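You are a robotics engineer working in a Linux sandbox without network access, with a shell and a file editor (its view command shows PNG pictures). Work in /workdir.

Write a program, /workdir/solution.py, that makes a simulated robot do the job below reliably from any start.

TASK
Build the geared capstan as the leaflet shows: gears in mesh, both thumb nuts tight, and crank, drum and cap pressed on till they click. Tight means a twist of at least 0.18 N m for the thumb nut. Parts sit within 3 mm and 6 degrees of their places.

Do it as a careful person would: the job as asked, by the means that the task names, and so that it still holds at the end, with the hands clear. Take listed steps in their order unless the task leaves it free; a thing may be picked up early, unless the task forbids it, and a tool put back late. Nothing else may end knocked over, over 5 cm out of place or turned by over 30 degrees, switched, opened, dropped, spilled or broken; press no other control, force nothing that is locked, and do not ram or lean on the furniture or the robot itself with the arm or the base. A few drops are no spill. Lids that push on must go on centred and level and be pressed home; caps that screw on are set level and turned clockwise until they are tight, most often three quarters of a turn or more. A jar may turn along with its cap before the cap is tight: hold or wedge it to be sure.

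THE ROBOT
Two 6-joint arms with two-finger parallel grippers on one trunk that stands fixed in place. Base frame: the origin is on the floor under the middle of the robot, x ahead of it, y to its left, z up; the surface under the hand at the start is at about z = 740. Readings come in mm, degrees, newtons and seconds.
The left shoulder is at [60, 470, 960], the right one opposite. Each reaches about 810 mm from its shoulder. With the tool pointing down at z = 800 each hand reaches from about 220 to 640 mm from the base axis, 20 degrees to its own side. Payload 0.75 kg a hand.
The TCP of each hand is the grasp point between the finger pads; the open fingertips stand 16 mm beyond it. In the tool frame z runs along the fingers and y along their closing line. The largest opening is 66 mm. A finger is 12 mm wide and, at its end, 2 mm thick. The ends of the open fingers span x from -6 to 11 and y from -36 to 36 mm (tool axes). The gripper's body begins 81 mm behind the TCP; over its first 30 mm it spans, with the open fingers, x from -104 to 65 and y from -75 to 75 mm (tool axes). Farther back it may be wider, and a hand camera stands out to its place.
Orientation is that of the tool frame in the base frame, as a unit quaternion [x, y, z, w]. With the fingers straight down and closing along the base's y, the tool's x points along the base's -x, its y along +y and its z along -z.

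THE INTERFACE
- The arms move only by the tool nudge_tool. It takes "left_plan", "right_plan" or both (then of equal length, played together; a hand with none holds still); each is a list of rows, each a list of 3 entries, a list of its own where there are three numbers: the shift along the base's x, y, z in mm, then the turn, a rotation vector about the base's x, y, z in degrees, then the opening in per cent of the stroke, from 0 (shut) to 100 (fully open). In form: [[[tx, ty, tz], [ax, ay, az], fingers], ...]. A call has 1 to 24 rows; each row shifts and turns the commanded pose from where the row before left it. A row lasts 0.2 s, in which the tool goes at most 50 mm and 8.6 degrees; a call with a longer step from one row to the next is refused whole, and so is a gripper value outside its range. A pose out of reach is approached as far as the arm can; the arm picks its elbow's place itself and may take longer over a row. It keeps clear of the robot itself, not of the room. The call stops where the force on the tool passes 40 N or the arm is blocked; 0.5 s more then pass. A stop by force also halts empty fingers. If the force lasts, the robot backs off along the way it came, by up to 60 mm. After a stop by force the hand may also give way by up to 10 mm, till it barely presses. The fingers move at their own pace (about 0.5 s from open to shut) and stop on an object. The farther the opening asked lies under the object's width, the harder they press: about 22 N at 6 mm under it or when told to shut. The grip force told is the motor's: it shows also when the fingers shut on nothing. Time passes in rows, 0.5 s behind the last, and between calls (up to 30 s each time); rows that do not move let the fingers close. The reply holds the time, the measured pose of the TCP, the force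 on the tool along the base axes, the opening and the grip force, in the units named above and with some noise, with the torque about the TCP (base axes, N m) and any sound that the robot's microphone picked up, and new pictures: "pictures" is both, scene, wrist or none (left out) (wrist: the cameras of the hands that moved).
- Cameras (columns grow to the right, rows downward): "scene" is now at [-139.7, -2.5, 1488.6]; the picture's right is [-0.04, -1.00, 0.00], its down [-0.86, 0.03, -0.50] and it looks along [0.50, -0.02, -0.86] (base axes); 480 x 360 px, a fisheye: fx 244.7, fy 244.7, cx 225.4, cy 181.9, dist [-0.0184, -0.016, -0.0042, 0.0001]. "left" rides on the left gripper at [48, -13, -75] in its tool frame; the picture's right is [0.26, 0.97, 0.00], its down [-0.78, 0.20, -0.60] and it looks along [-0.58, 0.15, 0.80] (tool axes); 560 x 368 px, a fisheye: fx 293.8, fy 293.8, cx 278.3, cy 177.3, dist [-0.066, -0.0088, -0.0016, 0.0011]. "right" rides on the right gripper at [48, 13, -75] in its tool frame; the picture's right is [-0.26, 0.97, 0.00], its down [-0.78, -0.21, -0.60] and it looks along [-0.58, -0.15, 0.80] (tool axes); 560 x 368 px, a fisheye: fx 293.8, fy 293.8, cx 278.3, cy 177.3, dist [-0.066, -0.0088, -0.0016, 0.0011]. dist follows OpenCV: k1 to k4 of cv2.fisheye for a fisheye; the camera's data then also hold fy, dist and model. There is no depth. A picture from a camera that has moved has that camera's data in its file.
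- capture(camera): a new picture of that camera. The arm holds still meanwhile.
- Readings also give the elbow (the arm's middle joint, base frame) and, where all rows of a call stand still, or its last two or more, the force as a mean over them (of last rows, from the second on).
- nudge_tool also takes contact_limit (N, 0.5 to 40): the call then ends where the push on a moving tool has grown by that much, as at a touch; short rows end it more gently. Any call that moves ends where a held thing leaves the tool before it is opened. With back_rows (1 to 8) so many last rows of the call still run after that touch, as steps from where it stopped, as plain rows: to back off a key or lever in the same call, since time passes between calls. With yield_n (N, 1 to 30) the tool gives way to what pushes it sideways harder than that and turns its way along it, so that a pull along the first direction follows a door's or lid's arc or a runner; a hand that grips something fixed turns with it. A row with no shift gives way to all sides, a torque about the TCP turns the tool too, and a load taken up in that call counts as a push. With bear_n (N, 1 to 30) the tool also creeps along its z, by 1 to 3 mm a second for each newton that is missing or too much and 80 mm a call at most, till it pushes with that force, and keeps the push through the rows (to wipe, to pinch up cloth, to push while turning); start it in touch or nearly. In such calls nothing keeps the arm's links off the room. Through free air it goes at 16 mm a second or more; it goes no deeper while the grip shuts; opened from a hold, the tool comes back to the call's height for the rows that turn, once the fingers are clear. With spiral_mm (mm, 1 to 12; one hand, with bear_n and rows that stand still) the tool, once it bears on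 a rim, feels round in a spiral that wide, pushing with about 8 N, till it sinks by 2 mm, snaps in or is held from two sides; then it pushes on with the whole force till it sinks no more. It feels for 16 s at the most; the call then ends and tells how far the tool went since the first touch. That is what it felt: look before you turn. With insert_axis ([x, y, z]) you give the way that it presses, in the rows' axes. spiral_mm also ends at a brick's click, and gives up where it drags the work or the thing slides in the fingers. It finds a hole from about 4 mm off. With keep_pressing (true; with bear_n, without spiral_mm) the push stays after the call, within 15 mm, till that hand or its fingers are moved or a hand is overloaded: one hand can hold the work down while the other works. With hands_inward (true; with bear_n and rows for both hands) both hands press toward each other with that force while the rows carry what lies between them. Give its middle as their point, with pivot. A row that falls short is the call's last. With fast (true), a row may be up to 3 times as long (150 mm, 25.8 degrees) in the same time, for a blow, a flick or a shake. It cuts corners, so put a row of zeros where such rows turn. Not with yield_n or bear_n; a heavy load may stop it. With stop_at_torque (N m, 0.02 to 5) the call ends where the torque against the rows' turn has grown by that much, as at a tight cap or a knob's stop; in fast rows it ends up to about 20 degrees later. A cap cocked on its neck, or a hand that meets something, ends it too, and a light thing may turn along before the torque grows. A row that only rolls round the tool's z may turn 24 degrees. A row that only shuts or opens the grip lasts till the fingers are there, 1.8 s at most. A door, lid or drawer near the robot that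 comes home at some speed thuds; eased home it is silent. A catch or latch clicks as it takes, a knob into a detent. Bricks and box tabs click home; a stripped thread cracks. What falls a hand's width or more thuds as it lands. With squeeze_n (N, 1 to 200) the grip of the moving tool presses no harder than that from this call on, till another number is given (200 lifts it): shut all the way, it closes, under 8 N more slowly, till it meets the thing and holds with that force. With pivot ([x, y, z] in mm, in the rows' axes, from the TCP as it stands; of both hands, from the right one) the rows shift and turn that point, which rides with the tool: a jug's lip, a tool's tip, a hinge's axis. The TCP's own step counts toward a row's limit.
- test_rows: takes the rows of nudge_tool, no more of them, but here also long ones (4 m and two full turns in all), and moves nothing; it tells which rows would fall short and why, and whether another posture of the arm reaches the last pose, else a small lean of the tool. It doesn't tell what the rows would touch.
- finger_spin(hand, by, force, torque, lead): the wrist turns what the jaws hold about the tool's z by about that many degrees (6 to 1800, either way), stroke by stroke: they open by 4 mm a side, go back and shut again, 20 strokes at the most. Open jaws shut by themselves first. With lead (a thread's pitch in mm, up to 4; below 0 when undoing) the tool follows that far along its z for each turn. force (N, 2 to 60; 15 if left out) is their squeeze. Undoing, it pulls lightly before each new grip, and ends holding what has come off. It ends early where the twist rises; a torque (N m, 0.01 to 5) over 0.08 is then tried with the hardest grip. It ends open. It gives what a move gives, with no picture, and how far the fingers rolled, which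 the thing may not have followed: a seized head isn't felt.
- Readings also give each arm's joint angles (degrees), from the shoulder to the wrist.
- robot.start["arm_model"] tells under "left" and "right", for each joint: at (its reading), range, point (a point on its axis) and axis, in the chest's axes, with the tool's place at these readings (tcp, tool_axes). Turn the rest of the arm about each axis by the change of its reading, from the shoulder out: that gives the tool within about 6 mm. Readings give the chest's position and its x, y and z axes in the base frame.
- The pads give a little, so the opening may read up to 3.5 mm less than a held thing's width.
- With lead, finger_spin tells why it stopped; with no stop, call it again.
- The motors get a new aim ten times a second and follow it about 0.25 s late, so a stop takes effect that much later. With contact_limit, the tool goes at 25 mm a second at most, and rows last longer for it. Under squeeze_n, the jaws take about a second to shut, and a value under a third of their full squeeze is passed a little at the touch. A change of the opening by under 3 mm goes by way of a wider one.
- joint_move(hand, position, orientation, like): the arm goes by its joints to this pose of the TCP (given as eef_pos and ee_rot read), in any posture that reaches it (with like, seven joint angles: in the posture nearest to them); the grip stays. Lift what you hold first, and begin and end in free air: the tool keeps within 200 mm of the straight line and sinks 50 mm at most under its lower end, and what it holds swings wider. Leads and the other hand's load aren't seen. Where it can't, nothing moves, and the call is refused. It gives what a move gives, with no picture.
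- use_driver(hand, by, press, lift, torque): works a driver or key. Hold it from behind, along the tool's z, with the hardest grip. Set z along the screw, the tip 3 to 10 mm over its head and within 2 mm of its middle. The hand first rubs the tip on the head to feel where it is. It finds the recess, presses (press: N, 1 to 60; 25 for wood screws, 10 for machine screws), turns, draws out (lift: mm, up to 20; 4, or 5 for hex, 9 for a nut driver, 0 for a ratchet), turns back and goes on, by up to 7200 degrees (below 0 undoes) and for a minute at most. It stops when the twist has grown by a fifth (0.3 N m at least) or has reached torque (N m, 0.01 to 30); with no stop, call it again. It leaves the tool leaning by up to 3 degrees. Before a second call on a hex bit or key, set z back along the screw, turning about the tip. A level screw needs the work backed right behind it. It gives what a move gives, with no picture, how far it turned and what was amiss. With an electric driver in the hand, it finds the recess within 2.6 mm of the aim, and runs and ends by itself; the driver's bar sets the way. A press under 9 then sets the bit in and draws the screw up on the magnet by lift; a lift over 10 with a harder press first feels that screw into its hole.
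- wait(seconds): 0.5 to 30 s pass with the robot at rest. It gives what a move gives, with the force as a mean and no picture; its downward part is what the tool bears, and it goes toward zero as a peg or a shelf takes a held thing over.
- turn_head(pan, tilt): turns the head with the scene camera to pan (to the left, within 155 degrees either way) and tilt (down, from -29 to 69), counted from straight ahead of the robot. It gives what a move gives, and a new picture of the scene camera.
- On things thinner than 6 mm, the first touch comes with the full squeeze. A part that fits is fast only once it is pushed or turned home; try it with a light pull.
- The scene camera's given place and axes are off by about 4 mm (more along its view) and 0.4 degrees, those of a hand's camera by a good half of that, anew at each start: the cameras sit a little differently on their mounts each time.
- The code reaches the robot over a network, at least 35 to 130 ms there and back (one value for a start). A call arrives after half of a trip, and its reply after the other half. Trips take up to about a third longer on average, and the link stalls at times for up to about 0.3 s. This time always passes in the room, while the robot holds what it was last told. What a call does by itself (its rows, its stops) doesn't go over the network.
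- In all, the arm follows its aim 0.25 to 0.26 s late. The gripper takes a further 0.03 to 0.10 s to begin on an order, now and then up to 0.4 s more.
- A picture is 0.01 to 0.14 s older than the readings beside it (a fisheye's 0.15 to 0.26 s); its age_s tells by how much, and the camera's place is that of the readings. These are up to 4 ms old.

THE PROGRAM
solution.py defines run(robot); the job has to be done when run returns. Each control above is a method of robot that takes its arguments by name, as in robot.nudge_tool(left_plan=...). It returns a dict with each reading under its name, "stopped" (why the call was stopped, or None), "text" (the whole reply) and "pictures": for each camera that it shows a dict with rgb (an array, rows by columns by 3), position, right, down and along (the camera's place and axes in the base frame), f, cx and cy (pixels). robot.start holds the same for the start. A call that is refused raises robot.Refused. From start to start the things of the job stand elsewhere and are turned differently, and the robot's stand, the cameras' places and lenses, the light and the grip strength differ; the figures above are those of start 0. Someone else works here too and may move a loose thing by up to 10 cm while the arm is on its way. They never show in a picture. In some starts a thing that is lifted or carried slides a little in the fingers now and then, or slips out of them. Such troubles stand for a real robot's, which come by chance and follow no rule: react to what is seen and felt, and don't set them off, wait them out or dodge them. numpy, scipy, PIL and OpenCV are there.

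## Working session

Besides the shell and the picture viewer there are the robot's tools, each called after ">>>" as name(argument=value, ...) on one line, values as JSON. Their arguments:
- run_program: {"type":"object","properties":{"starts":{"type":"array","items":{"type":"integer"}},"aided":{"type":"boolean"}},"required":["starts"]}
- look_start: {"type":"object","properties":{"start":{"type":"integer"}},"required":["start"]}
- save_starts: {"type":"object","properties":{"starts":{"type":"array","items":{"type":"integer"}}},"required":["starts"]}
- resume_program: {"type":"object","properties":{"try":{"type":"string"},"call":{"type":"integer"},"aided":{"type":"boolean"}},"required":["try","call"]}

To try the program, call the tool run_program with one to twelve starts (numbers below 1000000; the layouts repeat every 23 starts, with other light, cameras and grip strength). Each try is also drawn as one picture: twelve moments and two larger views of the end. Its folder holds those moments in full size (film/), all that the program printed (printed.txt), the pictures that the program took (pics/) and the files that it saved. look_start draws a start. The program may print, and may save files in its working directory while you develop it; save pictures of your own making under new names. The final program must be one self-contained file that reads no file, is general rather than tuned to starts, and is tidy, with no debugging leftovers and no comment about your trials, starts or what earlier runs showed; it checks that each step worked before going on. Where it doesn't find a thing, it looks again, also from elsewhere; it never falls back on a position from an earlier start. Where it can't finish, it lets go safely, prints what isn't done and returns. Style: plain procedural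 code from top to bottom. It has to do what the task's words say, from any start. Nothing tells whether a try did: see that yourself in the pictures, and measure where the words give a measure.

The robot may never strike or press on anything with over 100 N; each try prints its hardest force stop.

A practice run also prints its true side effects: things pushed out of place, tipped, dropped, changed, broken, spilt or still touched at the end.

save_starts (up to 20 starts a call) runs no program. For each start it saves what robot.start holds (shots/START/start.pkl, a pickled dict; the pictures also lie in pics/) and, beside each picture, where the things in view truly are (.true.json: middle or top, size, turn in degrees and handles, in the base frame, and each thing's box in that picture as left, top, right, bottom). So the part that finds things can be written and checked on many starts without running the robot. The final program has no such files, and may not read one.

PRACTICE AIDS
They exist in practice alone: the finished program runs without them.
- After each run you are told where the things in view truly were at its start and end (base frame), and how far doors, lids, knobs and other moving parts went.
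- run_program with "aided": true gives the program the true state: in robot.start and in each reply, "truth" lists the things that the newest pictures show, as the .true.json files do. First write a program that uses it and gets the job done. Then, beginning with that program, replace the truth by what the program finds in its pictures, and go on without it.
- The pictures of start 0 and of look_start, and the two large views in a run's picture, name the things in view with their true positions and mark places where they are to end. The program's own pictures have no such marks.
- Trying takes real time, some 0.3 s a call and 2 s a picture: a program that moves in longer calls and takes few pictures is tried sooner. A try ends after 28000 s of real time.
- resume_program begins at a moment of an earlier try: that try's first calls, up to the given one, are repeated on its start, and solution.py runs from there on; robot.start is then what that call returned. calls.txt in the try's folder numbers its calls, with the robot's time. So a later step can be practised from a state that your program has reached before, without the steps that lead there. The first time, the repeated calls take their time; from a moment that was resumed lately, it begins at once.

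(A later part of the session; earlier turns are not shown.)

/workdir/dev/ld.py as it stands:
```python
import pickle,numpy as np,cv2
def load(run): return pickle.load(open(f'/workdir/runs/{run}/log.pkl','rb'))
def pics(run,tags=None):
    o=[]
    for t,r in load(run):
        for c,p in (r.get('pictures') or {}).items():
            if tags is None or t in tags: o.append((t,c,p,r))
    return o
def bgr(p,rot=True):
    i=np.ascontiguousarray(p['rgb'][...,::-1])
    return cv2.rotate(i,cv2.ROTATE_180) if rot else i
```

```bash
cd /workdir; cat src/65_survey* src/75_plate*
```

```text
# ---------------------------------------------------------------- finding the parts

CLUTTER_LEVELS = 4, 12, 20, 30, 42, 56, 75, 100, 140, 200, 270


def shows(view, spots):
    """Which spots the view has in plain sight, from near and from above."""
    rays = spots - view.frame[:3, 3]
    return (length(rays) < np.minimum(440, -1.75 * rays[..., 2])) & ~pick(view.unsure,
                                                                         project(view, spots))


def plan_views(job, spots, views):
    """Few poses from which, with the views at hand, each spot is seen from two places."""
    options, columns = [], obstacles(job)
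    targets = spots[np.all(np.round(cells_of(spots)) % 12 == 0, axis=1)]
    for arm in job.arms:
        blank = Record(**{**vars(arm.sample), "unsure": grown(arm.sample.blind, 18)})
        points = hand_points(arm, FULL_OPENING)
        for target, yaw in product(targets, np.array([-60, -15, 30]) * arm.side * DEG):
            tool = viewpoint(arm, target, yaw, 0, 0, 250)
            if tool is not None and clearance(carry(tool, points), columns) > 25:
                options.append((arm, tool, shows(seen_from(blank, tool @ arm.mount), spots)))
    wanted, plan = 2 - sum(shows(view, spots) for view in views) + np.zeros(len(spots)), []
    while options:
        gains = [np.maximum(wanted, 0) @ seen * (1 if arm is job.builder else 0.75)
                 for arm, _, seen in options]
        if max(gains) < 8:
            break
        arm, tool, seen = options[np.argmax(gains)]
        plan.append((arm, tool))
        wanted -= seen
        options = [option for option in options if length(option[1][:3, 3] - tool[:3, 3]) > 60]
    return plan


def look_around(job, region, views):
    """Adds to the views until they cover a region of the table."""
    spots = GRID[::4, ::4][region[::4, ::4]]
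    behind = carry(inverse(job.leaflet.frame), spots)
    spots = spots[(behind[:, 0] < -110) | (np.abs(behind[:, 1]) > 230)]
    spots = spots[np.any(np.abs(carry(inverse(job.plate.frame), spots))[:, :2] > [55, 133], axis=1)]
    plan = plan_views(job, spots, views)
    job.note("views", len(spots), [(arm.name, tool[:3, 3].round()) for arm, tool in plan])
    for arm in job.arms[::-1]:
        tools = [tool for user, tool in plan if user is arm]
        while tools:
            make_way(job, arm)
            arm.opening = FULL_OPENING
            here = true_tool(arm)[:3, 3]
            travel(job, arm, tools.pop(np.argmin([length(tool[:3, 3] - here) for tool in tools])))
            views.append(inspect(job, arm))


def weight_of(view, spots):
    return 1 / length(spots - view.frame[:3, 3]) ** 4


def map_clutter(job, views, region):
    """Notes as clutter what no known thing explains and the views do not see through."""
    unexplained = [np.where(grown(height_map(view, placed(job)) > 0, 5), HIDDEN, view.colours)
                   for view in views]
    standing = region & grown(job.table, -5)
    for level, top in zip(CLUTTER_LEVELS, CLUTTER_LEVELS[1:]):
        spots, votes = GRID[standing] + level * UP, 0
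        for view, colours in zip(views, unexplained):
            seen = pick(colours, project(view, spots))
            votes += weight_of(view, spots) * np.select([seen == HIDDEN, seen == WOOD], [0, -2], 1)
        if level == CLUTTER_LEVELS[0]:
            job.clutter[region] = 0
            standing[standing] = votes > 0
        else:
            broad = grown(grown(standing, -7), 10)[standing]
            standing[standing] = (votes > 0) | (votes == 0) & (broad | (level < 42))
        job.clutter[standing] = top


def seeds(views, name):
    """The places on the table at which the views show patches of a part's size and colour."""
    points = skin(Record(name=name))
    height = 0.4 * points[:, 2].max()
    area = 2 * points[:, 0].max() * min(np.ptp(points, axis=0)[1:].max(), 40)
    found = []
    for view in views:
        for rows, columns in patches(grown(view.colours == COLOURS[name][0], 1), 30):
            spot = at_height(view, [columns.mean(), rows.mean()], TABLE + height)
            size = len(rows) * (length(spot - view.frame[:3, 3]) / view.focal) ** 2 / area
            if 0.25 < size < 4 and shows(view, spot):
                found.append((weight_of(view, spot), spot))
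    places = []
    for _, spot in sorted(found, key=lambda seed: -seed[0]):
        if all(length(spot - place) > 12 for place in places):
            places.append(spot)
    return [on_table(*place[:2]) for place in places]


def bar_seed(views):
    votes, weights = 0, 1e-14
    for view in views:
        seen = pick(view.colours, project(view, GRID + 6 * UP))
        weight = weight_of(view, GRID) * (seen != HIDDEN)
        votes, weights = votes + weight * np.where(seen == PALE, 1, -1), weights + weight
    return find_oblong(votes / weights, "bridge bar")[1]


def judge(job, views, name, frame):
    """Fits a part to the nearest views of a place; its score is how well they bear it out."""
    guess = Record(name=name, frame=frame, score=0)
    views = sorted((view for view in views if shows(view, frame[:3, 3])),
                   key=lambda view: -weight_of(view, frame[:3, 3]))
    fits = [locate(job, view, guess, 12) for view in views[:4]]
    if fits:
        places = np.array([fit.frame[:3, 3] for fit in fits])
        sides = np.array([view.arm.side for view in views[:4]])
        apart = length(places - places[:, None]) / np.where(sides == sides[:, None], 4.5, 11)
        support = [fit.score for fit in fits] / (1 + apart ** 4)
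        guess.frame = fits[support.sum(axis=1).argmax()].frame
        guess.score = support.sum(axis=1).max() / (len(fits) + 0.3)
    return guess


def study_fixtures(job, views):
    """Places the leaflet better, and finds the plate's crank end by its yellow dot."""
    steps, dots = [np.zeros(6)], 0
    for view in views:
        guess = Record(name="leaflet", frame=search(view, job.leaflet, edge_layers(view, 3), 48, 4,
                                                    np.arange(-4, 5, 2) * DEG)[1])
        fit = fit_thing(view, guess, spread((5, 5, 0.5), (0.1, 0.1, 2)), (6, 3))
        if fit.found > 0.5 and fit.extent > 200:
            steps.append(step_between(job.leaflet.frame, fit.frame))
        ends = carry(job.plate.frame, [[-35, 80.5, PLATE_TOP], [35, -80.5, PLATE_TOP]])
        pixels = project(view, ends)
        if not pick(view.blind, pixels).any():
            dots += np.sign(np.diff(tints(pick(view.image, pixels))[:, 2])[0])
    job.leaflet.frame = nudged(job.leaflet.frame, np.median(steps, axis=0))
    job.crank_end = 1 if dots >= 0 else -1
    job.note("dots", dots)


def identify(job, views, region):
    """Gives a place to each loose part that has none or was thought to be in the region."""
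    def within(frame):
        return pick(region, cells_of(frame[:3, 3]))

    wanted = [part for part in job.parts
              if part.seat is None and (part.frame is None or within(part.frame))]
    for part in wanted:
        if part.frame is not None:
            part.last_place, part.frame = part.frame[:3, 3], None
    guesses = [judge(job, views, name, frame) for name in sorted({part.name for part in wanted})
               for frame in ([bar_seed(views)] if name == "bridge bar" else seeds(views, name))]
    for guess in sorted(guesses, key=lambda guess: -guess.score):
        missing = [part for part in wanted if part.name == guess.name and part.frame is None]
        if missing and guess.score > 0.25 and all(
                length(other.frame[:2, 3] - guess.frame[:2, 3]) > 14 for other in placed(job)):
            missing[0].frame = guess.frame
            job.note("is", guess.name, guess.score, guess.frame[:2, 3])


def survey(job, middle, radius, views):
    """Looks over the table around a place, and finds the parts and the clutter there."""
    region = job.table & (length(GRID - middle) < radius)
    look_around(job, region, views)
    identify(job, views, region)
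    map_clutter(job, views + [job.overview], region)


def find(job, part):
    """Looks for a part near the place where it was, and then farther and farther off."""
    place, views = job.plate.frame[:3, 3] if part.last_place is None else part.last_place, []
    names = [part.kind] + ["nut on edge"] * (part.kind == "thumb nut")
    for radius, name in product((160, 320, 1000), names):
        part.name = name
        survey(job, place, radius, views)
        if part.frame is not None:
            return
    raise Trouble(f"the {part.kind} is not to be found")


# ---------------------------------------------------------------- drawing the plate into reach

def find_plate(job):
    """Looks at the plate from above, and from the head as well if it is not where it was."""
    arm = job.builder
    make_way(job, arm)
    arm.opening = FULL_OPENING
    for yaw in (30, 0, -50):
        goal = viewpoint(arm, job.plate.frame[:3, 3], yaw * DEG, 0, 0, 230)
        if goal is not None:
            travel(job, arm, goal)
            view, before = look(job, arm), job.plate.frame
            for slack in (2, 10, 4):
                fit = fit_plate(job, view, slack)
                put_plate(job, upright_on_table(fit.frame))
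                if fit.least_found > 0.65 and slack < 5:
                    return
            put_plate(job, before)
        park(job, arm)
        spot_plate(job)
    raise Trouble("the bedplate is not to be found")


def far_stud(job):
    """The stud that is farther from the builder, turned so that its y points along the plate."""
    ends = job.plate.frame @ [pose((0, -100, 0)), pose((0, 100, 0), turn(np.pi * UP))]
    far = max(ends, key=lambda end: length(end[:3, 3] - job.builder.shoulder))
    return Record(name="stud", frame=far)


def dragged(stud, shift):
    """About where the plate ends when this stud is pulled by a level shift."""
    frame = stud.frame @ pose((0, 100, 0))
    for _ in range(10):
        aside, along, _ = frame[:3, :3].T @ shift / 10
        frame = frame @ pose((0.36 * aside, along, 0), turn(aside / 156 * UP))
    return frame


def plan_drag(job):
    """The pull on the far stud that lets the builder stand upright over it; None if it can now."""
    arm, stud = job.builder, far_stud(job)
    excess = length((stud.frame[:3, 3] - arm.shoulder)[:2]) - 572
    if excess < 14:
        return None
    inward = np.arctan2(*(arm.shoulder - stud.frame[:3, 3])[1::-1])
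    columns, options = obstacles(job, job.plate), []
    for angle in np.arange(-40, 41, 5) * DEG:
        shift = outward(inward + angle) * min(excess, 62) / np.cos(angle)
        end = dragged(stud, shift)
        moved = step_between(dragged(stud, 0 * shift), end)
        room = clearance(carry(end, skin(job.plate)), columns)
        cost = (2 * max(10 - room, 0) + 0.1 * length(shift)
                + 5 * max(length(moved[:2]) - 40, 0) + 5 * max(abs(moved[5]) / DEG - 22, 0))
        options.append((cost, shift))
    job.note("drag", *min(options, key=lambda option: option[0]))
    return min(options, key=lambda option: option[0])[1]


def clear_way(job, shift):
    """Moves the loose parts that the plate would run into."""
    way = [column for share in (0.5, 1.1) for column in
           columns_of(Record(name="bedplate", frame=dragged(far_stud(job), share * shift)))]
    for part in job.parts:
        if part.frame is not None and clearance(carry(part.frame, skin(part)), np.array(way)) < 5:
            job.note("in the way", part.name)
            move_part(job, part, way)


def drag_plate(job, shift):
    arm = job.builder
    make_way(job, arm)
    arm.opening = opening_for(far_stud(job))
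    travel(job, arm, above(arm, grasp_for(job, arm, far_stud(job), MOST_LEAN)))
    measure_plate(job, look(job, arm))
    stud = far_stud(job)
    tool = grasp_for(job, arm, stud, MOST_LEAN, true_tool(arm))
    move(job, arm, tool, 10)
    settle(job, arm, tool, within=(1.5, 2, 2))
    set_opening(job, arm, 0)
    start = true_tool(arm)
    goal = aim = nudged(start, np.r_[shift, 0, 0, 0])
    for _ in range(6):
        move(job, arm, aim, 6, touching=True)
        miss = step_between(true_tool(arm), goal)[:3]
        short = miss @ unit(shift)
        job.note("dragging", miss, arm.width)
        if short < 4 and length(miss[:2]) < 14:
            break
        aim = nudged(aim, np.r_[0.4 * (miss + short * unit(shift)), 0, 0, 0])
    move(job, arm, true_tool(arm))
    end = dragged(stud, step_between(start, true_tool(arm))[:3] * [1, 1, 0])
    put_plate(job, end @ inverse(dragged(stud, 0 * shift)) @ job.plate.frame)
    let_go(job, arm)


def draw_plate_near(job):
    """Slides the bare plate by its far stud until the builder reaches all of its pins."""
    for _ in range(4):
        shift = plan_drag(job)
        if shift is None:
            return
        clear_way(job, shift)
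        drag_plate(job, shift)
        find_plate(job)
    raise Trouble("the bedplate stays out of reach")
```

```bash
cd /workdir; python3 dev/final.py; python3 -c "import ast;ast.parse(open('solution.py').read())"; grep -n "print(" solution.py; grep -n "#" solution.py | grep -v -- "-----" | cut -c1-170; cp solution.py dev/final_039.py
```

```text
unused []
2081 lines
2017:            print(f"Setback: {trouble}.")
2072:        print("The capstan is built.")
2074:        print(f"Giving up: {trouble}. Not fitted: {', '.join(step[0] for step in to_do)}.")
2080:        print(f"The hands could not be drawn back: {trouble}.")
114:# The wrist's pitch is kept well off zero, where its other two joints would flip over.
117:STIFFNESS = np.array([43, 265, 227, 10, 37, 10]) * 1000.0  # N mm for each radian of lag
118:# An arm's errors: six joint offsets, the sag of shoulder, elbow and wrist, a shift of its base.
435:# A finger in the tool frame, y counted from its pad: convex pieces, and edges that stand out.
668:# Hues against the wood: the colour, its range of angles and its least strength.
722:# The hand behind its fingers, as boxes in the left tool's frame: rail, cameras and wrist.
729:STAND = (25, 0, 1, 0, 150, 570, 5, 833)  # the slab that carries the arms, as a column
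836:HEAD_DOUBT = (6, 6, 0.1), (0.01, 0.01, 3)  # in mm and degrees, for a thing seen from the head
921:# Views of the plate: the hand's yaw, lean ahead and lean aside, and the camera's height.
1041:# For things that are not round: the range of turns to search through, and the step, in degrees.
1049:# The ways a thumb nut can rest, with weights for the edges found: those of its collar are faint.
1095:    if thing.name == "cap":  # its flanks mirror the wood
1159:    for reach, enough in ((7, 0.55), (13, 0.35)):  # it may have slid or swung
1401:# Each part's width at the grip, and the heights of the grip's middle and of the fingertips.
1407:PAD_X = 2.5  # the middle of the finger pads in the tool frame
1769:# The leaflet's steps: the part, its pin's y towards the crank end, the pin's tip and the seat.
1777:ALONG_PINS = -90 * DEG  # the hand's heading on the plate, its fingers across the row of pins
1859:    job.sounds.append("snap")  # it has clicked before, and gives no more
```

>>> run_program(starts=[690,691,692,693,694,695,696,697,698,699,700,701], aided=false)

```text
start 690: the program ran to its end; ended at 1270 s after 746 calls; force stops 0; side effects: none; picture: runs/039_start690/film.png
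truly, at the start (base frame, mm): drive pinion middle [499.0, 296.0, 766.0], turned 101.0 degrees; double gear middle [560.0, 74.0, 750.0], turned -122.0 degrees; double gear middle [338.0, -184.0, 750.0], turned -10.0 degrees; output gear middle [654.0, -129.0, 755.0], turned -44.0 degrees; short spacer middle [427.0, 482.0, 745.0], turned 41.0 degrees; long spacer middle [592.0, 168.0, 751.0], turned -11.0 degrees; bridge pillar middle [531.0, 165.0, 757.0], turned 109.0 degrees; bridge pillar middle [420.0, 258.0, 757.0], turned 25.0 degrees; bridge bar middle [290.0, 131.0, 744.0], turned -64.0 degrees; thumb nut middle [501.0, -101.0, 747.0], turned 5.0 degrees; thumb nut middle [390.0, -53.0, 747.0], turned 23.0 degrees; hand crank middle [557.0, -9.0, 754.0], turned 88.0 degrees; capstan drum middle [427.0, -213.0, 763.0], turned -134.0 degrees; drum cap middle [281.0, -68.0, 748.0], turned -72.0 degrees; capstan bedplate middle [445.0, 100.0, 775.0], turned -90.0 degrees; launch motor middle [270.0, -361.0, 750.0], turned -96.0 degrees
truly, at the end (base frame, mm): drive pinion middle [426.0, 164.0, 778.0], turned -21.0 degrees; double gear middle [420.0, 129.0, 762.0], turned 132.0 degrees; double gear middle [413.0, 93.0, 773.0], turned -145.0 degrees; output gear middle [407.0, 58.0, 789.0], turned -16.0 degrees; bridge pillar middle [398.0, 13.0, 769.0], turned 0.0 degrees; bridge bar middle [416.0, 112.0, 790.0], turned -101.0 degrees; thumb nut middle [399.0, 13.0, 802.0], turned -76.0 degrees; thumb nut middle [435.0, 210.0, 802.0], turned -118.0 degrees; hand crank middle [426.0, 164.0, 812.0], turned -73.0 degrees; capstan drum middle [407.0, 58.0, 820.0], turned 175.0 degrees; drum cap middle [407.0, 58.0, 844.0], turned -64.0 degrees; steering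 servo middle [265.0, -450.0, 753.0], turned -82.0 degrees; launch motor middle [270.0, -361.0, 750.0], turned -96.0 degrees; trim weight middle [345.0, -465.0, 748.0], turned -95.0 degrees; launch battery middle [345.0, -370.0, 750.0], turned -86.0 degrees; deck bollard middle [440.0, -450.0, 750.0], turned -90.0 degrees
The capstan is built.

start 691: the program ran to its end; ended at 1349 s after 786 calls; force stops 0; side effects: none; picture: runs/039_start691/film.png
truly, at the start (base frame, mm): drive pinion middle [469.0, 331.0, 766.0], turned -40.0 degrees; double gear middle [673.0, 385.0, 750.0], turned 44.0 degrees; double gear middle [635.0, -294.0, 750.0], turned -172.0 degrees; output gear middle [525.0, -263.0, 755.0], turned -122.0 degrees; short spacer middle [294.0, 252.0, 745.0], turned -142.0 degrees; long spacer middle [352.0, 81.0, 751.0], turned -167.0 degrees; bridge pillar middle [319.0, 359.0, 757.0], turned -46.0 degrees; bridge pillar middle [585.0, 211.0, 757.0], turned -158.0 degrees; bridge bar middle [288.0, 84.0, 744.0], turned -95.0 degrees; thumb nut middle [253.0, -188.0, 747.0], turned -63.0 degrees; thumb nut middle [537.0, -133.0, 747.0], turned -94.0 degrees; hand crank middle [464.0, -115.0, 754.0], turned -147.0 degrees; capstan drum middle [593.0, 74.0, 763.0], turned 38.0 degrees; drum cap middle [553.0, -56.0, 748.0], turned -59.0 degrees; capstan bedplate middle [445.0, 100.0, 775.0], turned -90.0 degrees; launch motor middle [271.0, -360.0, 750.0], turned -96.0 degrees
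truly, at the end (base frame, mm): drive pinion middle [435.0, 171.0, 778.0], turned -172.0 degrees; double gear middle [427.0, 135.0, 762.0], turned -82.0 degrees; double gear middle [419.0, 100.0, 773.0], turned 160.0 degrees; output gear middle [412.0, 65.0, 789.0], turned -175.0 degrees; bridge pillar middle [402.0, 20.0, 769.0], turned 88.0 degrees; bridge bar middle [423.0, 118.0, 790.0], turned -102.0 degrees; thumb nut middle [445.0, 215.0, 802.0], turned -38.0 degrees; thumb nut middle [402.0, 20.0, 802.0], turned 156.0 degrees; hand crank middle [435.0, 171.0, 812.0], turned 159.0 degrees; capstan drum middle [412.0, 65.0, 820.0], turned 15.0 degrees; drum cap middle [412.0, 65.0, 844.0], turned -111.0 degrees; steering servo middle [265.0, -450.0, 753.0], turned -82.0 degrees; trim weight middle [345.0, -465.0, 748.0], turned -95.0 degrees; launch motor middle [271.0, -360.0, 750.0], turned -96.0 degrees; launch battery middle [345.0, -370.0, 750.0], turned -86.0 degrees; deck bollard middle [440.0, -450.0, 750.0], turned -90.0 degrees
Setback: the pinion is not where it was.
The capstan is built.

start 692: the program ran to its end; ended at 1362 s after 755 calls; force stops 0; side effects: none; picture: runs/039_start692/film.png
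truly, at the start (base frame, mm): drive pinion middle [497.0, 288.0, 766.0], turned -27.0 degrees; double gear middle [586.0, 37.0, 750.0], turned 23.0 degrees; double gear middle [575.0, -156.0, 750.0], turned 116.0 degrees; output gear middle [537.0, -49.0, 755.0], turned 156.0 degrees; short spacer middle [294.0, 368.0, 745.0], turned 154.0 degrees; bridge pillar middle [575.0, 297.0, 757.0], turned 3.0 degrees; bridge pillar middle [441.0, 355.0, 757.0], turned 34.0 degrees; bridge bar middle [286.0, 158.0, 744.0], turned -100.0 degrees; thumb nut middle [238.0, -229.0, 747.0], turned -79.0 degrees; thumb nut middle [260.0, -129.0, 747.0], turned -162.0 degrees; hand crank middle [416.0, -302.0, 754.0], turned -121.0 degrees; capstan drum middle [393.0, -169.0, 763.0], turned -64.0 degrees; drum cap middle [599.0, -302.0, 748.0], turned 6.0 degrees; capstan bedplate middle [445.0, 100.0, 775.0], turned -90.0 degrees; capstan leaflet middle [753.0, 177.0, 873.0], turned -92.0 degrees; launch motor middle [270.0, -361.0, 750.0], turned -96.0 degrees
truly, at the end (base frame, mm): drive pinion middle [430.0, 173.0, 778.0], turned -147.0 degrees; double gear middle [424.0, 138.0, 762.0], turned -151.0 degrees; double gear middle [417.0, 102.0, 773.0], turned 132.0 degrees; output gear middle [410.0, 67.0, 789.0], turned 144.0 degrees; bridge pillar middle [401.0, 22.0, 769.0], turned -91.0 degrees; bridge bar middle [420.0, 120.0, 790.0], turned -101.0 degrees; thumb nut middle [401.0, 22.0, 802.0], turned -85.0 degrees; thumb nut middle [439.0, 218.0, 802.0], turned 44.0 degrees; hand crank middle [430.0, 173.0, 812.0], turned -143.0 degrees; capstan drum middle [410.0, 67.0, 820.0], turned -116.0 degrees; drum cap middle [410.0, 67.0, 844.0], turned -25.0 degrees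; steering servo middle [265.0, -450.0, 753.0], turned -82.0 degrees; launch motor middle [270.0, -361.0, 750.0], turned -96.0 degrees; trim weight middle [345.0, -465.0, 748.0], turned -95.0 degrees; launch battery middle [345.0, -370.0, 750.0], turned -86.0 degrees; deck bollard middle [440.0, -450.0, 750.0], turned -90.0 degrees
The capstan is built.

start 693: the program ran to its end; ended at 1230 s after 742 calls; force stops 0; side effects: none; picture: runs/039_start693/film.png
truly, at the start (base frame, mm): drive pinion middle [492.0, 438.0, 766.0], turned -52.0 degrees; double gear middle [561.0, 342.0, 750.0], turned -131.0 degrees; double gear middle [550.0, 38.0, 750.0], turned 50.0 degrees; output gear middle [515.0, -73.0, 755.0], turned 159.0 degrees; short spacer middle [537.0, 186.0, 745.0], turned -104.0 degrees; long spacer middle [441.0, 410.0, 751.0], turned -56.0 degrees; bridge pillar middle [408.0, 350.0, 757.0], turned -139.0 degrees; bridge pillar middle [306.0, 317.0, 757.0], turned -72.0 degrees; bridge bar middle [326.0, 91.0, 744.0], turned 98.0 degrees; thumb nut middle [320.0, -110.0, 747.0], turned -163.0 degrees; thumb nut middle [255.0, 146.0, 747.0], turned 4.0 degrees; hand crank middle [567.0, -214.0, 754.0], turned -72.0 degrees; capstan drum middle [363.0, -284.0, 763.0], turned 4.0 degrees; drum cap middle [423.0, -83.0, 748.0], turned 76.0 degrees; capstan bedplate middle [445.0, 100.0, 775.0], turned -90.0 degrees; launch motor middle [270.0, -361.0, 750.0], turned -96.0 degrees
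truly, at the end (base frame, mm): double gear middle [427.0, 137.0, 762.0], turned 118.0 degrees; double gear middle [419.0, 102.0, 773.0], turned -34.0 degrees; output gear middle [412.0, 67.0, 789.0], turned -150.0 degrees; bridge pillar middle [403.0, 22.0, 769.0], turned 100.0 degrees; bridge bar middle [423.0, 120.0, 790.0], turned 78.0 degrees; thumb nut middle [403.0, 22.0, 802.0], turned 109.0 degrees; thumb nut middle [444.0, 217.0, 802.0], turned -145.0 degrees; hand crank middle [434.0, 173.0, 812.0], turned -103.0 degrees; capstan drum middle [412.0, 67.0, 820.0], turned -69.0 degrees; drum cap middle [412.0, 67.0, 844.0], turned 7.0 degrees; steering servo middle [265.0, -450.0, 753.0], turned -82.0 degrees; launch motor middle [270.0, -361.0, 750.0], turned -96.0 degrees; trim weight middle [345.0, -465.0, 748.0], turned -95.0 degrees; launch battery middle [345.0, -370.0, 750.0], turned -86.0 degrees; deck bollard middle [440.0, -450.0, 750.0], turned -90.0 degrees; main deck middle [295.0, -635.0, 758.0], turned -88.0 degrees
The capstan is built.

start 694: the program ran to its end; ended at 1358 s after 784 calls; force stops 0; side effects: none; picture: runs/039_start694/film.png
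truly, at the start (base frame, mm): drive pinion middle [582.0, 219.0, 766.0], turned 122.0 degrees; double gear middle [602.0, 315.0, 750.0], turned -180.0 degrees; double gear middle [341.0, -26.0, 750.0], turned 30.0 degrees; output gear middle [386.0, -118.0, 755.0], turned 180.0 degrees; short spacer middle [284.0, -11.0, 745.0], turned 88.0 degrees; long spacer middle [392.0, 397.0, 751.0], turned 93.0 degrees; bridge pillar middle [653.0, 330.0, 757.0], turned 171.0 degrees; bridge pillar middle [424.0, 283.0, 757.0], turned 30.0 degrees; bridge bar middle [294.0, 141.0, 744.0], turned -119.0 degrees; thumb nut middle [598.0, 28.0, 747.0], turned 23.0 degrees; thumb nut middle [445.0, -191.0, 747.0], turned -62.0 degrees; hand crank middle [280.0, -226.0, 754.0], turned -15.0 degrees; capstan drum middle [517.0, -100.0, 763.0], turned 34.0 degrees; drum cap middle [329.0, -108.0, 748.0], turned -100.0 degrees; capstan bedplate middle [445.0, 100.0, 775.0], turned -90.0 degrees; launch battery middle [345.0, -370.0, 750.0], turned -86.0 degrees
truly, at the end (base frame, mm): double gear middle [426.0, 138.0, 762.0], turned -116.0 degrees; double gear middle [419.0, 103.0, 773.0], turned -151.0 degrees; output gear middle [412.0, 68.0, 789.0], turned 117.0 degrees; bridge pillar middle [402.0, 23.0, 769.0], turned 41.0 degrees; bridge bar middle [423.0, 121.0, 790.0], turned 79.0 degrees; thumb nut middle [443.0, 219.0, 802.0], turned -176.0 degrees; thumb nut middle [403.0, 23.0, 802.0], turned -155.0 degrees; hand crank middle [433.0, 174.0, 812.0], turned -67.0 degrees; capstan drum middle [412.0, 68.0, 820.0], turned -46.0 degrees; drum cap middle [412.0, 68.0, 844.0], turned -147.0 degrees; steering servo middle [265.0, -450.0, 753.0], turned -82.0 degrees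; launch motor middle [270.0, -361.0, 750.0], turned -96.0 degrees; trim weight middle [345.0, -465.0, 748.0], turned -95.0 degrees; launch battery middle [345.0, -370.0, 750.0], turned -86.0 degrees; deck bollard middle [440.0, -450.0, 750.0], turned -90.0 degrees; deck bollard middle [440.0, -370.0, 750.0], turned -90.0 degrees
Setback: the bridge bar has slipped out of the fingers.
The capstan is built.

start 695: the program ran to its end; ended at 1280 s after 730 calls; force stops 0; side effects: none; picture: runs/039_start695/film.png
truly, at the start (base frame, mm): drive pinion middle [378.0, 428.0, 766.0], turned 17.0 degrees; double gear middle [594.0, 300.0, 750.0], turned 15.0 degrees; double gear middle [410.0, -125.0, 750.0], turned -131.0 degrees; output gear middle [624.0, 92.0, 755.0], turned 50.0 degrees; short spacer middle [321.0, 440.0, 745.0], turned 115.0 degrees; long spacer middle [380.0, 507.0, 751.0], turned -27.0 degrees; bridge pillar middle [280.0, 303.0, 757.0], turned 18.0 degrees; bridge pillar middle [395.0, 385.0, 757.0], turned -118.0 degrees; bridge bar middle [367.0, 188.0, 744.0], turned -91.0 degrees; thumb nut middle [494.0, -5.0, 747.0], turned -80.0 degrees; thumb nut middle [533.0, -267.0, 747.0], turned 124.0 degrees; hand crank middle [588.0, -40.0, 754.0], turned -140.0 degrees; capstan drum middle [619.0, -209.0, 763.0], turned 22.0 degrees; drum cap middle [365.0, -5.0, 748.0], turned -95.0 degrees; capstan bedplate middle [495.0, 150.0, 775.0], turned -90.0 degrees; launch motor middle [320.0, -311.0, 750.0], turned -96.0 degrees
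truly, at the end (base frame, mm): drive pinion middle [481.0, 215.0, 778.0], turned -174.0 degrees; double gear middle [475.0, 180.0, 762.0], turned -121.0 degrees; double gear middle [468.0, 144.0, 773.0], turned 163.0 degrees; output gear middle [462.0, 109.0, 789.0], turned 22.0 degrees; long spacer middle [462.0, 109.0, 763.0], turned -175.0 degrees; bridge pillar middle [453.0, 64.0, 769.0], turned 114.0 degrees; bridge bar middle [471.0, 163.0, 790.0], turned -100.0 degrees; thumb nut middle [454.0, 64.0, 802.0], turned 70.0 degrees; hand crank middle [481.0, 215.0, 812.0], turned 120.0 degrees; capstan drum middle [462.0, 109.0, 820.0], turned -22.0 degrees; drum cap middle [462.0, 109.0, 844.0], turned 176.0 degrees; steering servo middle [315.0, -400.0, 753.0], turned -82.0 degrees; trim weight middle [395.0, -415.0, 748.0], turned -95.0 degrees; launch motor middle [320.0, -311.0, 750.0], turned -96.0 degrees; main deck middle [345.0, -585.0, 758.0], turned -88.0 degrees; launch battery middle [395.0, -320.0, 750.0], turned -86.0 degrees
Setback: the thumb nut is not where it was.
The capstan is built.

start 696: the program ran to its end; ended at 1485 s after 833 calls; force stops 0; side effects: none; picture: runs/039_start696/film.png
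truly, at the start (base frame, mm): drive pinion middle [565.0, 445.0, 766.0], turned -111.0 degrees; double gear middle [387.0, 557.0, 750.0], turned 18.0 degrees; double gear middle [674.0, 244.0, 750.0], turned 24.0 degrees; output gear middle [586.0, -147.0, 755.0], turned 128.0 degrees; long spacer middle [614.0, 383.0, 751.0], turned -173.0 degrees; bridge pillar middle [473.0, 307.0, 757.0], turned -90.0 degrees; bridge pillar middle [710.0, 331.0, 757.0], turned -18.0 degrees; bridge bar middle [413.0, 228.0, 744.0], turned 92.0 degrees; thumb nut middle [425.0, -202.0, 747.0], turned -110.0 degrees; thumb nut middle [589.0, -30.0, 747.0], turned 77.0 degrees; hand crank middle [647.0, 51.0, 754.0], turned 4.0 degrees; capstan drum middle [453.0, -29.0, 763.0], turned 129.0 degrees; drum cap middle [654.0, -54.0, 748.0], turned -131.0 degrees; launch motor middle [370.0, -261.0, 750.0], turned -96.0 degrees; capstan bedplate middle [545.0, 200.0, 775.0], turned -90.0 degrees; launch battery middle [445.0, -270.0, 750.0], turned -86.0 degrees
truly, at the end (base frame, mm): double gear middle [521.0, 226.0, 762.0], turned -142.0 degrees; double gear middle [515.0, 190.0, 773.0], turned -97.0 degrees; output gear middle [509.0, 155.0, 789.0], turned 34.0 degrees; long spacer middle [509.0, 155.0, 763.0], turned 55.0 degrees; bridge pillar middle [501.0, 110.0, 769.0], turned -64.0 degrees; bridge bar middle [517.0, 208.0, 790.0], turned -100.0 degrees; thumb nut middle [501.0, 110.0, 802.0], turned -132.0 degrees; thumb nut middle [535.0, 307.0, 802.0], turned -38.0 degrees; hand crank middle [527.0, 261.0, 812.0], turned -6.0 degrees; capstan drum middle [509.0, 155.0, 820.0], turned 77.0 degrees; drum cap middle [509.0, 155.0, 844.0], turned -154.0 degrees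; steering servo middle [365.0, -350.0, 753.0], turned -82.0 degrees; main deck middle [395.0, -535.0, 758.0], turned -88.0 degrees; trim weight middle [445.0, -365.0, 748.0], turned -95.0 degrees; launch motor middle [370.0, -261.0, 750.0], turned -96.0 degrees; launch battery middle [445.0, -270.0, 750.0], turned -86.0 degrees
Setback: the short spacer is not where it was.
The capstan is built.

start 697: the program ran to its end; ended at 1220 s after 683 calls; force stops 0; side effects: none; picture: runs/039_start697/film.png
truly, at the start (base frame, mm): drive pinion middle [578.0, 256.0, 766.0], turned 82.0 degrees; double gear middle [442.0, 393.0, 750.0], turned 114.0 degrees; double gear middle [299.0, -168.0, 750.0], turned -117.0 degrees; output gear middle [506.0, 19.0, 755.0], turned 65.0 degrees; short spacer middle [388.0, 472.0, 745.0], turned -85.0 degrees; long spacer middle [523.0, 352.0, 751.0], turned -134.0 degrees; bridge pillar middle [365.0, 313.0, 757.0], turned 116.0 degrees; bridge pillar middle [310.0, 435.0, 757.0], turned 106.0 degrees; bridge bar middle [287.0, 146.0, 744.0], turned -62.0 degrees; thumb nut middle [368.0, 358.0, 747.0], turned -124.0 degrees; thumb nut middle [557.0, 130.0, 747.0], turned 163.0 degrees; hand crank middle [533.0, 182.0, 754.0], turned -180.0 degrees; capstan drum middle [565.0, -59.0, 763.0], turned -119.0 degrees; drum cap middle [246.0, -89.0, 748.0], turned -160.0 degrees; capstan bedplate middle [445.0, 200.0, 775.0], turned -90.0 degrees; launch motor middle [270.0, -261.0, 750.0], turned -96.0 degrees
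truly, at the end (base frame, mm): double gear middle [437.0, 220.0, 762.0], turned -14.0 degrees; double gear middle [436.0, 184.0, 773.0], turned -177.0 degrees; output gear middle [436.0, 148.0, 789.0], turned -32.0 degrees; long spacer middle [435.0, 148.0, 763.0], turned 114.0 degrees; bridge pillar middle [434.0, 102.0, 769.0], turned -25.0 degrees; bridge bar middle [436.0, 202.0, 790.0], turned -92.0 degrees; thumb nut middle [440.0, 302.0, 802.0], turned 99.0 degrees; thumb nut middle [434.0, 102.0, 802.0], turned 75.0 degrees; hand crank middle [438.0, 256.0, 812.0], turned 79.0 degrees; capstan drum middle [436.0, 148.0, 820.0], turned -170.0 degrees; drum cap middle [436.0, 148.0, 844.0], turned -57.0 degrees; main deck middle [295.0, -535.0, 758.0], turned -88.0 degrees; steering servo middle [265.0, -350.0, 753.0], turned -82.0 degrees; trim weight middle [345.0, -365.0, 748.0], turned -95.0 degrees; launch motor middle [270.0, -261.0, 750.0], turned -96.0 degrees; launch battery middle [345.0, -270.0, 750.0], turned -86.0 degrees
The capstan is built.

start 698: the program ran to its end; ended at 1273 s after 706 calls; force stops 0; side effects: none; picture: runs/039_start698/film.png
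truly, at the start (base frame, mm): drive pinion middle [413.0, 479.0, 766.0], turned 143.0 degrees; double gear middle [271.0, 341.0, 750.0], turned -67.0 degrees; double gear middle [643.0, -102.0, 750.0], turned -96.0 degrees; output gear middle [344.0, -83.0, 755.0], turned 125.0 degrees; short spacer middle [347.0, 207.0, 745.0], turned 117.0 degrees; long spacer middle [409.0, 363.0, 751.0], turned -129.0 degrees; bridge pillar middle [520.0, 133.0, 757.0], turned -34.0 degrees; bridge pillar middle [327.0, 422.0, 757.0], turned -36.0 degrees; bridge bar middle [288.0, 135.0, 744.0], turned -90.0 degrees; thumb nut middle [591.0, -309.0, 747.0], turned 4.0 degrees; thumb nut middle [343.0, 56.0, 747.0], turned -12.0 degrees; hand crank middle [448.0, -242.0, 754.0], turned 2.0 degrees; capstan drum middle [456.0, -133.0, 763.0], turned -96.0 degrees; drum cap middle [526.0, -101.0, 748.0], turned -37.0 degrees; capstan bedplate middle [445.0, 100.0, 775.0], turned -90.0 degrees; launch motor middle [270.0, -361.0, 750.0], turned -96.0 degrees
truly, at the end (base frame, mm): drive pinion middle [430.0, 168.0, 778.0], turned 2.0 degrees; double gear middle [423.0, 132.0, 762.0], turned 177.0 degrees; double gear middle [415.0, 97.0, 773.0], turned -16.0 degrees; output gear middle [407.0, 62.0, 789.0], turned 63.0 degrees; bridge pillar middle [396.0, 18.0, 769.0], turned 93.0 degrees; bridge bar middle [418.0, 116.0, 790.0], turned -103.0 degrees; thumb nut middle [397.0, 17.0, 802.0], turned -74.0 degrees; thumb nut middle [440.0, 213.0, 802.0], turned -123.0 degrees; hand crank middle [430.0, 168.0, 812.0], turned -31.0 degrees; capstan drum middle [407.0, 62.0, 820.0], turned -140.0 degrees; drum cap middle [407.0, 62.0, 844.0], turned -99.0 degrees; steering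 servo middle [265.0, -450.0, 753.0], turned -82.0 degrees; launch motor middle [270.0, -361.0, 750.0], turned -96.0 degrees; trim weight middle [345.0, -465.0, 748.0], turned -95.0 degrees; launch battery middle [345.0, -370.0, 750.0], turned -86.0 degrees; deck bollard middle [440.0, -450.0, 750.0], turned -90.0 degrees
Setback: the pinion is not where it was.
The capstan is built.

start 699: the program ran to its end; ended at 1380 s after 784 calls; force stops 0; side effects: none; picture: runs/039_start699/film.png
truly, at the start (base frame, mm): drive pinion middle [599.0, 80.0, 766.0], turned -143.0 degrees; double gear middle [384.0, 366.0, 750.0], turned -48.0 degrees; double gear middle [309.0, -92.0, 750.0], turned 174.0 degrees; output gear middle [544.0, -83.0, 755.0], turned -48.0 degrees; short spacer middle [339.0, 94.0, 745.0], turned -101.0 degrees; long spacer middle [274.0, 324.0, 751.0], turned 159.0 degrees; bridge pillar middle [647.0, 307.0, 757.0], turned -96.0 degrees; bridge pillar middle [265.0, 369.0, 757.0], turned -38.0 degrees; bridge bar middle [271.0, 171.0, 744.0], turned -91.0 degrees; thumb nut middle [355.0, -164.0, 747.0], turned -158.0 degrees; thumb nut middle [244.0, -82.0, 747.0], turned -165.0 degrees; hand crank middle [416.0, -103.0, 754.0], turned -101.0 degrees; capstan drum middle [536.0, -160.0, 763.0], turned 116.0 degrees; drum cap middle [418.0, -331.0, 748.0], turned 167.0 degrees; capstan bedplate middle [445.0, 100.0, 775.0], turned -90.0 degrees; launch motor middle [270.0, -361.0, 750.0], turned -96.0 degrees
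truly, at the end (base frame, mm): drive pinion middle [431.0, 170.0, 778.0], turned 155.0 degrees; double gear middle [424.0, 135.0, 762.0], turned -172.0 degrees; double gear middle [416.0, 100.0, 773.0], turned 100.0 degrees; output gear middle [409.0, 65.0, 789.0], turned -96.0 degrees; bridge pillar middle [400.0, 20.0, 769.0], turned 166.0 degrees; bridge bar middle [420.0, 118.0, 790.0], turned -102.0 degrees; thumb nut middle [400.0, 20.0, 802.0], turned 129.0 degrees; thumb nut middle [441.0, 215.0, 802.0], turned -140.0 degrees; hand crank middle [431.0, 170.0, 812.0], turned -154.0 degrees; capstan drum middle [409.0, 65.0, 820.0], turned 64.0 degrees; drum cap middle [409.0, 65.0, 844.0], turned 155.0 degrees; steering servo middle [265.0, -450.0, 753.0], turned -82.0 degrees; launch motor middle [270.0, -361.0, 750.0], turned -96.0 degrees; trim weight middle [345.0, -465.0, 748.0], turned -95.0 degrees; launch battery middle [345.0, -370.0, 750.0], turned -86.0 degrees; deck bollard middle [440.0, -450.0, 750.0], turned -90.0 degrees
Setback: the short spacer is not where it was.
The capstan is built.

start 700: the program ran to its end; ended at 1282 s after 745 calls; force stops 0; side effects: none; picture: runs/039_start700/film.png
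truly, at the start (base frame, mm): drive pinion middle [243.0, 319.0, 766.0], turned -24.0 degrees; double gear middle [576.0, 261.0, 750.0], turned 3.0 degrees; double gear middle [535.0, 62.0, 750.0], turned -165.0 degrees; output gear middle [377.0, -240.0, 755.0], turned -73.0 degrees; short spacer middle [464.0, 317.0, 745.0], turned 92.0 degrees; long spacer middle [463.0, 391.0, 751.0], turned 15.0 degrees; bridge pillar middle [279.0, 256.0, 757.0], turned -140.0 degrees; bridge pillar middle [435.0, 263.0, 757.0], turned -43.0 degrees; bridge bar middle [290.0, 100.0, 744.0], turned 115.0 degrees; thumb nut middle [255.0, -214.0, 747.0], turned 95.0 degrees; thumb nut middle [514.0, -237.0, 747.0], turned -66.0 degrees; hand crank middle [518.0, -137.0, 754.0], turned -14.0 degrees; capstan drum middle [536.0, -67.0, 763.0], turned 164.0 degrees; drum cap middle [418.0, -150.0, 748.0], turned 23.0 degrees; capstan bedplate middle [445.0, 100.0, 775.0], turned -90.0 degrees; launch motor middle [270.0, -361.0, 750.0], turned -96.0 degrees
truly, at the end (base frame, mm): drive pinion middle [434.0, 168.0, 778.0], turned -136.0 degrees; double gear middle [429.0, 133.0, 762.0], turned -107.0 degrees; double gear middle [423.0, 97.0, 773.0], turned 83.0 degrees; output gear middle [418.0, 61.0, 789.0], turned -142.0 degrees; bridge pillar middle [411.0, 16.0, 769.0], turned 139.0 degrees; bridge bar middle [425.0, 116.0, 790.0], turned 82.0 degrees; thumb nut middle [440.0, 214.0, 802.0], turned 127.0 degrees; thumb nut middle [412.0, 16.0, 802.0], turned -143.0 degrees; hand crank middle [434.0, 168.0, 812.0], turned -93.0 degrees; capstan drum middle [418.0, 61.0, 820.0], turned 94.0 degrees; drum cap middle [418.0, 61.0, 844.0], turned -42.0 degrees; steering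 servo middle [265.0, -450.0, 753.0], turned -82.0 degrees; launch motor middle [270.0, -361.0, 750.0], turned -96.0 degrees; trim weight middle [345.0, -465.0, 748.0], turned -95.0 degrees; launch battery middle [345.0, -370.0, 750.0], turned -86.0 degrees; deck bollard middle [440.0, -450.0, 750.0], turned -90.0 degrees
The capstan is built.

start 701: the program ran to its end; ended at 1322 s after 786 calls; force stops 0; side effects: none; picture: runs/039_start701/film.png
truly, at the start (base frame, mm): drive pinion middle [551.0, 285.0, 766.0], turned -87.0 degrees; double gear middle [643.0, 286.0, 750.0], turned 70.0 degrees; double gear middle [613.0, 25.0, 750.0], turned 27.0 degrees; output gear middle [562.0, -154.0, 755.0], turned 154.0 degrees; short spacer middle [457.0, 447.0, 745.0], turned -138.0 degrees; long spacer middle [319.0, 327.0, 751.0], turned 18.0 degrees; bridge pillar middle [395.0, 141.0, 757.0], turned -171.0 degrees; bridge pillar middle [300.0, 402.0, 757.0], turned -149.0 degrees; bridge bar middle [330.0, 95.0, 744.0], turned -96.0 degrees; thumb nut middle [498.0, -66.0, 747.0], turned 51.0 degrees; thumb nut middle [349.0, -166.0, 747.0], turned -90.0 degrees; hand crank middle [431.0, -272.0, 754.0], turned -180.0 degrees; capstan drum middle [403.0, -184.0, 763.0], turned -114.0 degrees; drum cap middle [393.0, 21.0, 748.0], turned 46.0 degrees; capstan bedplate middle [495.0, 100.0, 775.0], turned -90.0 degrees; launch motor middle [320.0, -361.0, 750.0], turned -96.0 degrees
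truly, at the end (base frame, mm): double gear middle [466.0, 147.0, 762.0], turned -36.0 degrees; double gear middle [455.0, 113.0, 773.0], turned -171.0 degrees; output gear middle [444.0, 79.0, 789.0], turned 104.0 degrees; bridge pillar middle [430.0, 35.0, 769.0], turned 80.0 degrees; bridge bar middle [460.0, 131.0, 790.0], turned -108.0 degrees; thumb nut middle [491.0, 225.0, 802.0], turned -69.0 degrees; thumb nut middle [430.0, 35.0, 802.0], turned -153.0 degrees; hand crank middle [477.0, 182.0, 812.0], turned 97.0 degrees; capstan drum middle [444.0, 79.0, 820.0], turned 175.0 degrees; drum cap middle [444.0, 79.0, 844.0], turned -74.0 degrees; steering servo middle [315.0, -450.0, 753.0], turned -82.0 degrees; launch motor middle [320.0, -361.0, 750.0], turned -96.0 degrees; trim weight middle [395.0, -465.0, 748.0], turned -95.0 degrees; launch battery middle [395.0, -370.0, 750.0], turned -86.0 degrees; main deck middle [345.0, -635.0, 758.0], turned -88.0 degrees; deck bollard middle [490.0, -450.0, 750.0], turned -90.0 degrees
Setback: the output gear is not where it was.
Setback: the cap has popped off again.
The capstan is built.
```

View /workdir/runs/039_start701/film.png

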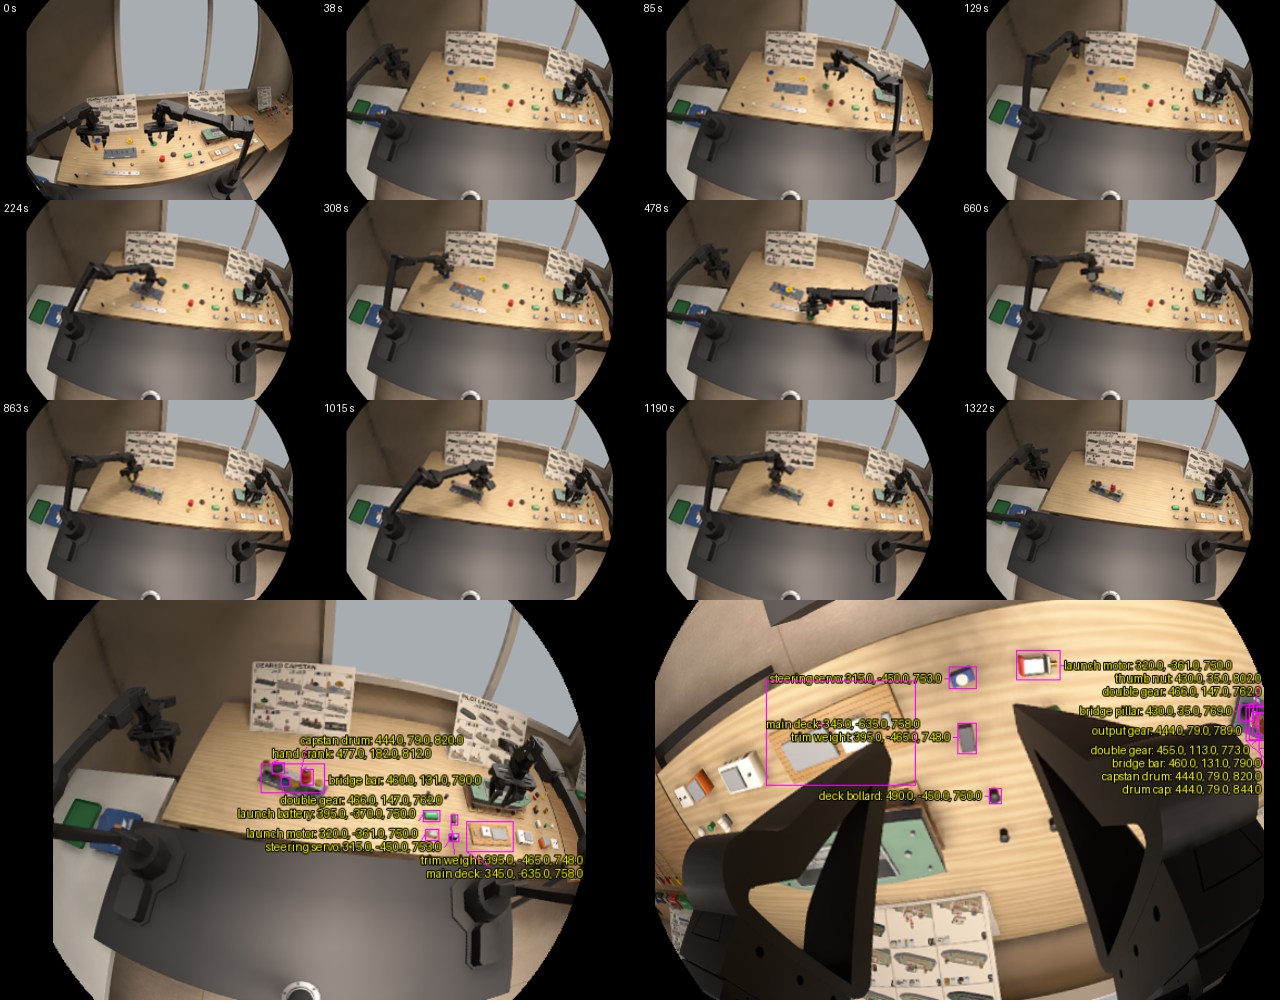

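```bash
cd /workdir; ls runs/039_start701; cat runs/039_start701/printed.txt; tail -50 runs/039_start701/calls.txt | cut -c1-200
```

```text
calls.txt
film
film.png
pics
printed.txt
solution.py
Setback: the output gear is not where it was.
Setback: the cap has popped off again.
The capstan is built.
737 1241.6 s nudge_tool
738 1242.9 s nudge_tool
739 1247.5 s nudge_tool
740 1248.2 s nudge_tool
741 1249.6 s nudge_tool
742 1250.6 s nudge_tool
743 1253.1 s nudge_tool
744 1253.9 s nudge_tool
745 1255.0 s nudge_tool
746 1256.4 s nudge_tool
747 1257.1 s nudge_tool
748 1262.7 s nudge_tool
749 1263.6 s nudge_tool
750 1264.4 s nudge_tool
751 1266.8 s nudge_tool
752 1267.6 s nudge_tool
753 1269.8 s nudge_tool
754 1270.6 s nudge_tool
755 1271.6 s nudge_tool
756 1272.6 s nudge_tool
757 1273.3 s nudge_tool
758 1274.7 s nudge_tool
759 1276.0 s nudge_tool
760 1281.4 s nudge_tool
761 1282.3 s nudge_tool
762 1283.1 s nudge_tool
763 1284.5 s nudge_tool
764 1285.4 s nudge_tool
765 1288.0 s nudge_tool
766 1290.5 s nudge_tool
767 1293.1 s nudge_tool
768 1293.8 s nudge_tool
769 1294.9 s nudge_tool
770 1296.3 s nudge_tool
771 1297.0 s nudge_tool
772 1301.1 s nudge_tool
773 1301.8 s nudge_tool
774 1305.6 s nudge_tool
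775 1306.4 s nudge_tool
776 1307.4 s nudge_tool
777 1308.2 s nudge_tool
778 1309.1 s nudge_tool
779 1309.9 s nudge_tool
780 1311.2 s nudge_tool
781 1313.7 s nudge_tool
782 1314.5 s nudge_tool
783 1315.6 s nudge_tool
784 1317.0 s nudge_tool
785 1317.7 s nudge_tool
786 1322.3 s nudge_tool
```

```bash
cd /workdir; ls runs/039_start701/pics | tail -24; cat dev/pv.py; cat dev/res.sh; grep -h -i "pop" runs/0[2-3]*/notes.txt | head
```

```text
794_left.json
794_left.png
802_left.json
802_left.png
805_left.json
805_left.png
807_left.json
807_left.png
809_left.json
809_left.png
812_left.json
812_left.png
817_left.json
817_left.png
826_left.json
826_left.png
828_left.json
828_left.png
830_left.json
830_left.png
834_left.json
834_left.png
840_left.json
840_left.png
import sys
from ld import *; from mont import mont
run = sys.argv[1]; ns = [int(a) for a in sys.argv[2:]]
P = [(r['n'], bgr(p, c != 'scene')) for t, c, p, r in pics(run) if r['n'] in ns]
mont([p for n, p in P], 3 if len(P) != 4 else 2, 1, labels=[n for n, p in P])
#!/bin/bash
# usage: res.sh run call [LAST]
cd /workdir; dev/build.sh dev/x_common.py dev/x_full.py
echo "RESUME='/workdir/runs/$1/state_$2.pkl'; LAST=${3:-99}" >> solution.py
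[716] !! ['heard: pop'] None
```

```bash
cd /workdir; grep -l "heard: pop" runs/0[2-3]*/notes.txt; f=$(grep -l "heard: pop" runs/0[2-3]*/notes.txt | head -1); grep -B12 -A14 "heard: pop" $f | cut -c1-190; python3 - <<'EOF'
import cv2, numpy as np
ims=[]
for n in (812,817,826,828,830,834,840):
    im=cv2.imread(f'/workdir/runs/039_start701/pics/{n}_left.png')
    im=im[::-1,::-1].copy() if False else im
    cv2.putText(im,str(n),(5,20),0,0.7,(0,255,255),2); ims.append(im)
ims.append(0*ims[0]); ims.append(0*ims[0])
cv2.imwrite('/workdir/dev/v.png',np.vstack([np.hstack(ims[i:i+3]) for i in (0,3,6)]))
EOF
```

```text
runs/029_start143/notes.txt
[698] plate 0.99 0.88 320.13 [-0.02  0.47  0.02 -0.07 -0.01  0.04]
[698] on pin drum 0.91 410.78 [0.11 0.45 1.21]
[698] ===== cap 1198.0
[698] checkpoint
[700] hover cap 0.3 0.27 [-0.42 -0.9  -0.07]
[706] at grasp cap 0.56 0.51 [ 0.56 -1.8   0.14] [ 0.01  0.52 -0.14  0.33  0.01  0.01]
[707] width 20.6
[710] held cap 0.88 [ 0.19  0.04 -1.06 -0.05  0.33 -0.07]
[710] plate 1.0 0.0 252.93 [ 0.06 -0.16 -0.04 -0.04  0.    0.01]
[713] seek t 1219.2 [ -2.48 -53.12  97.8 ] F [1.4, -2.3, 4.2] M [0.02, 0.08, -0.1] w 20.6  []
[714] press t 1221.8 [ -2.36 -52.93  96.28] F [2.1, -2.2, 6.8] M [-0.07, -0.12, -0.06] w 20.6  []
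[715] press t 1224.4 [ -0.57 -52.79  95.43] F [2.8, -2.8, 11.0] M [-0.02, -0.19, -0.16] w 20.6  ['heard: snap']
[716] !! ['heard: pop'] None
[719] plate 0.99 0.81 301.16 [ 0.45  0.31  0.16 -0.05 -0.06 -0.17]
[719] on pin cap 0.8 158.21 [0.25 0.16 1.69]
```

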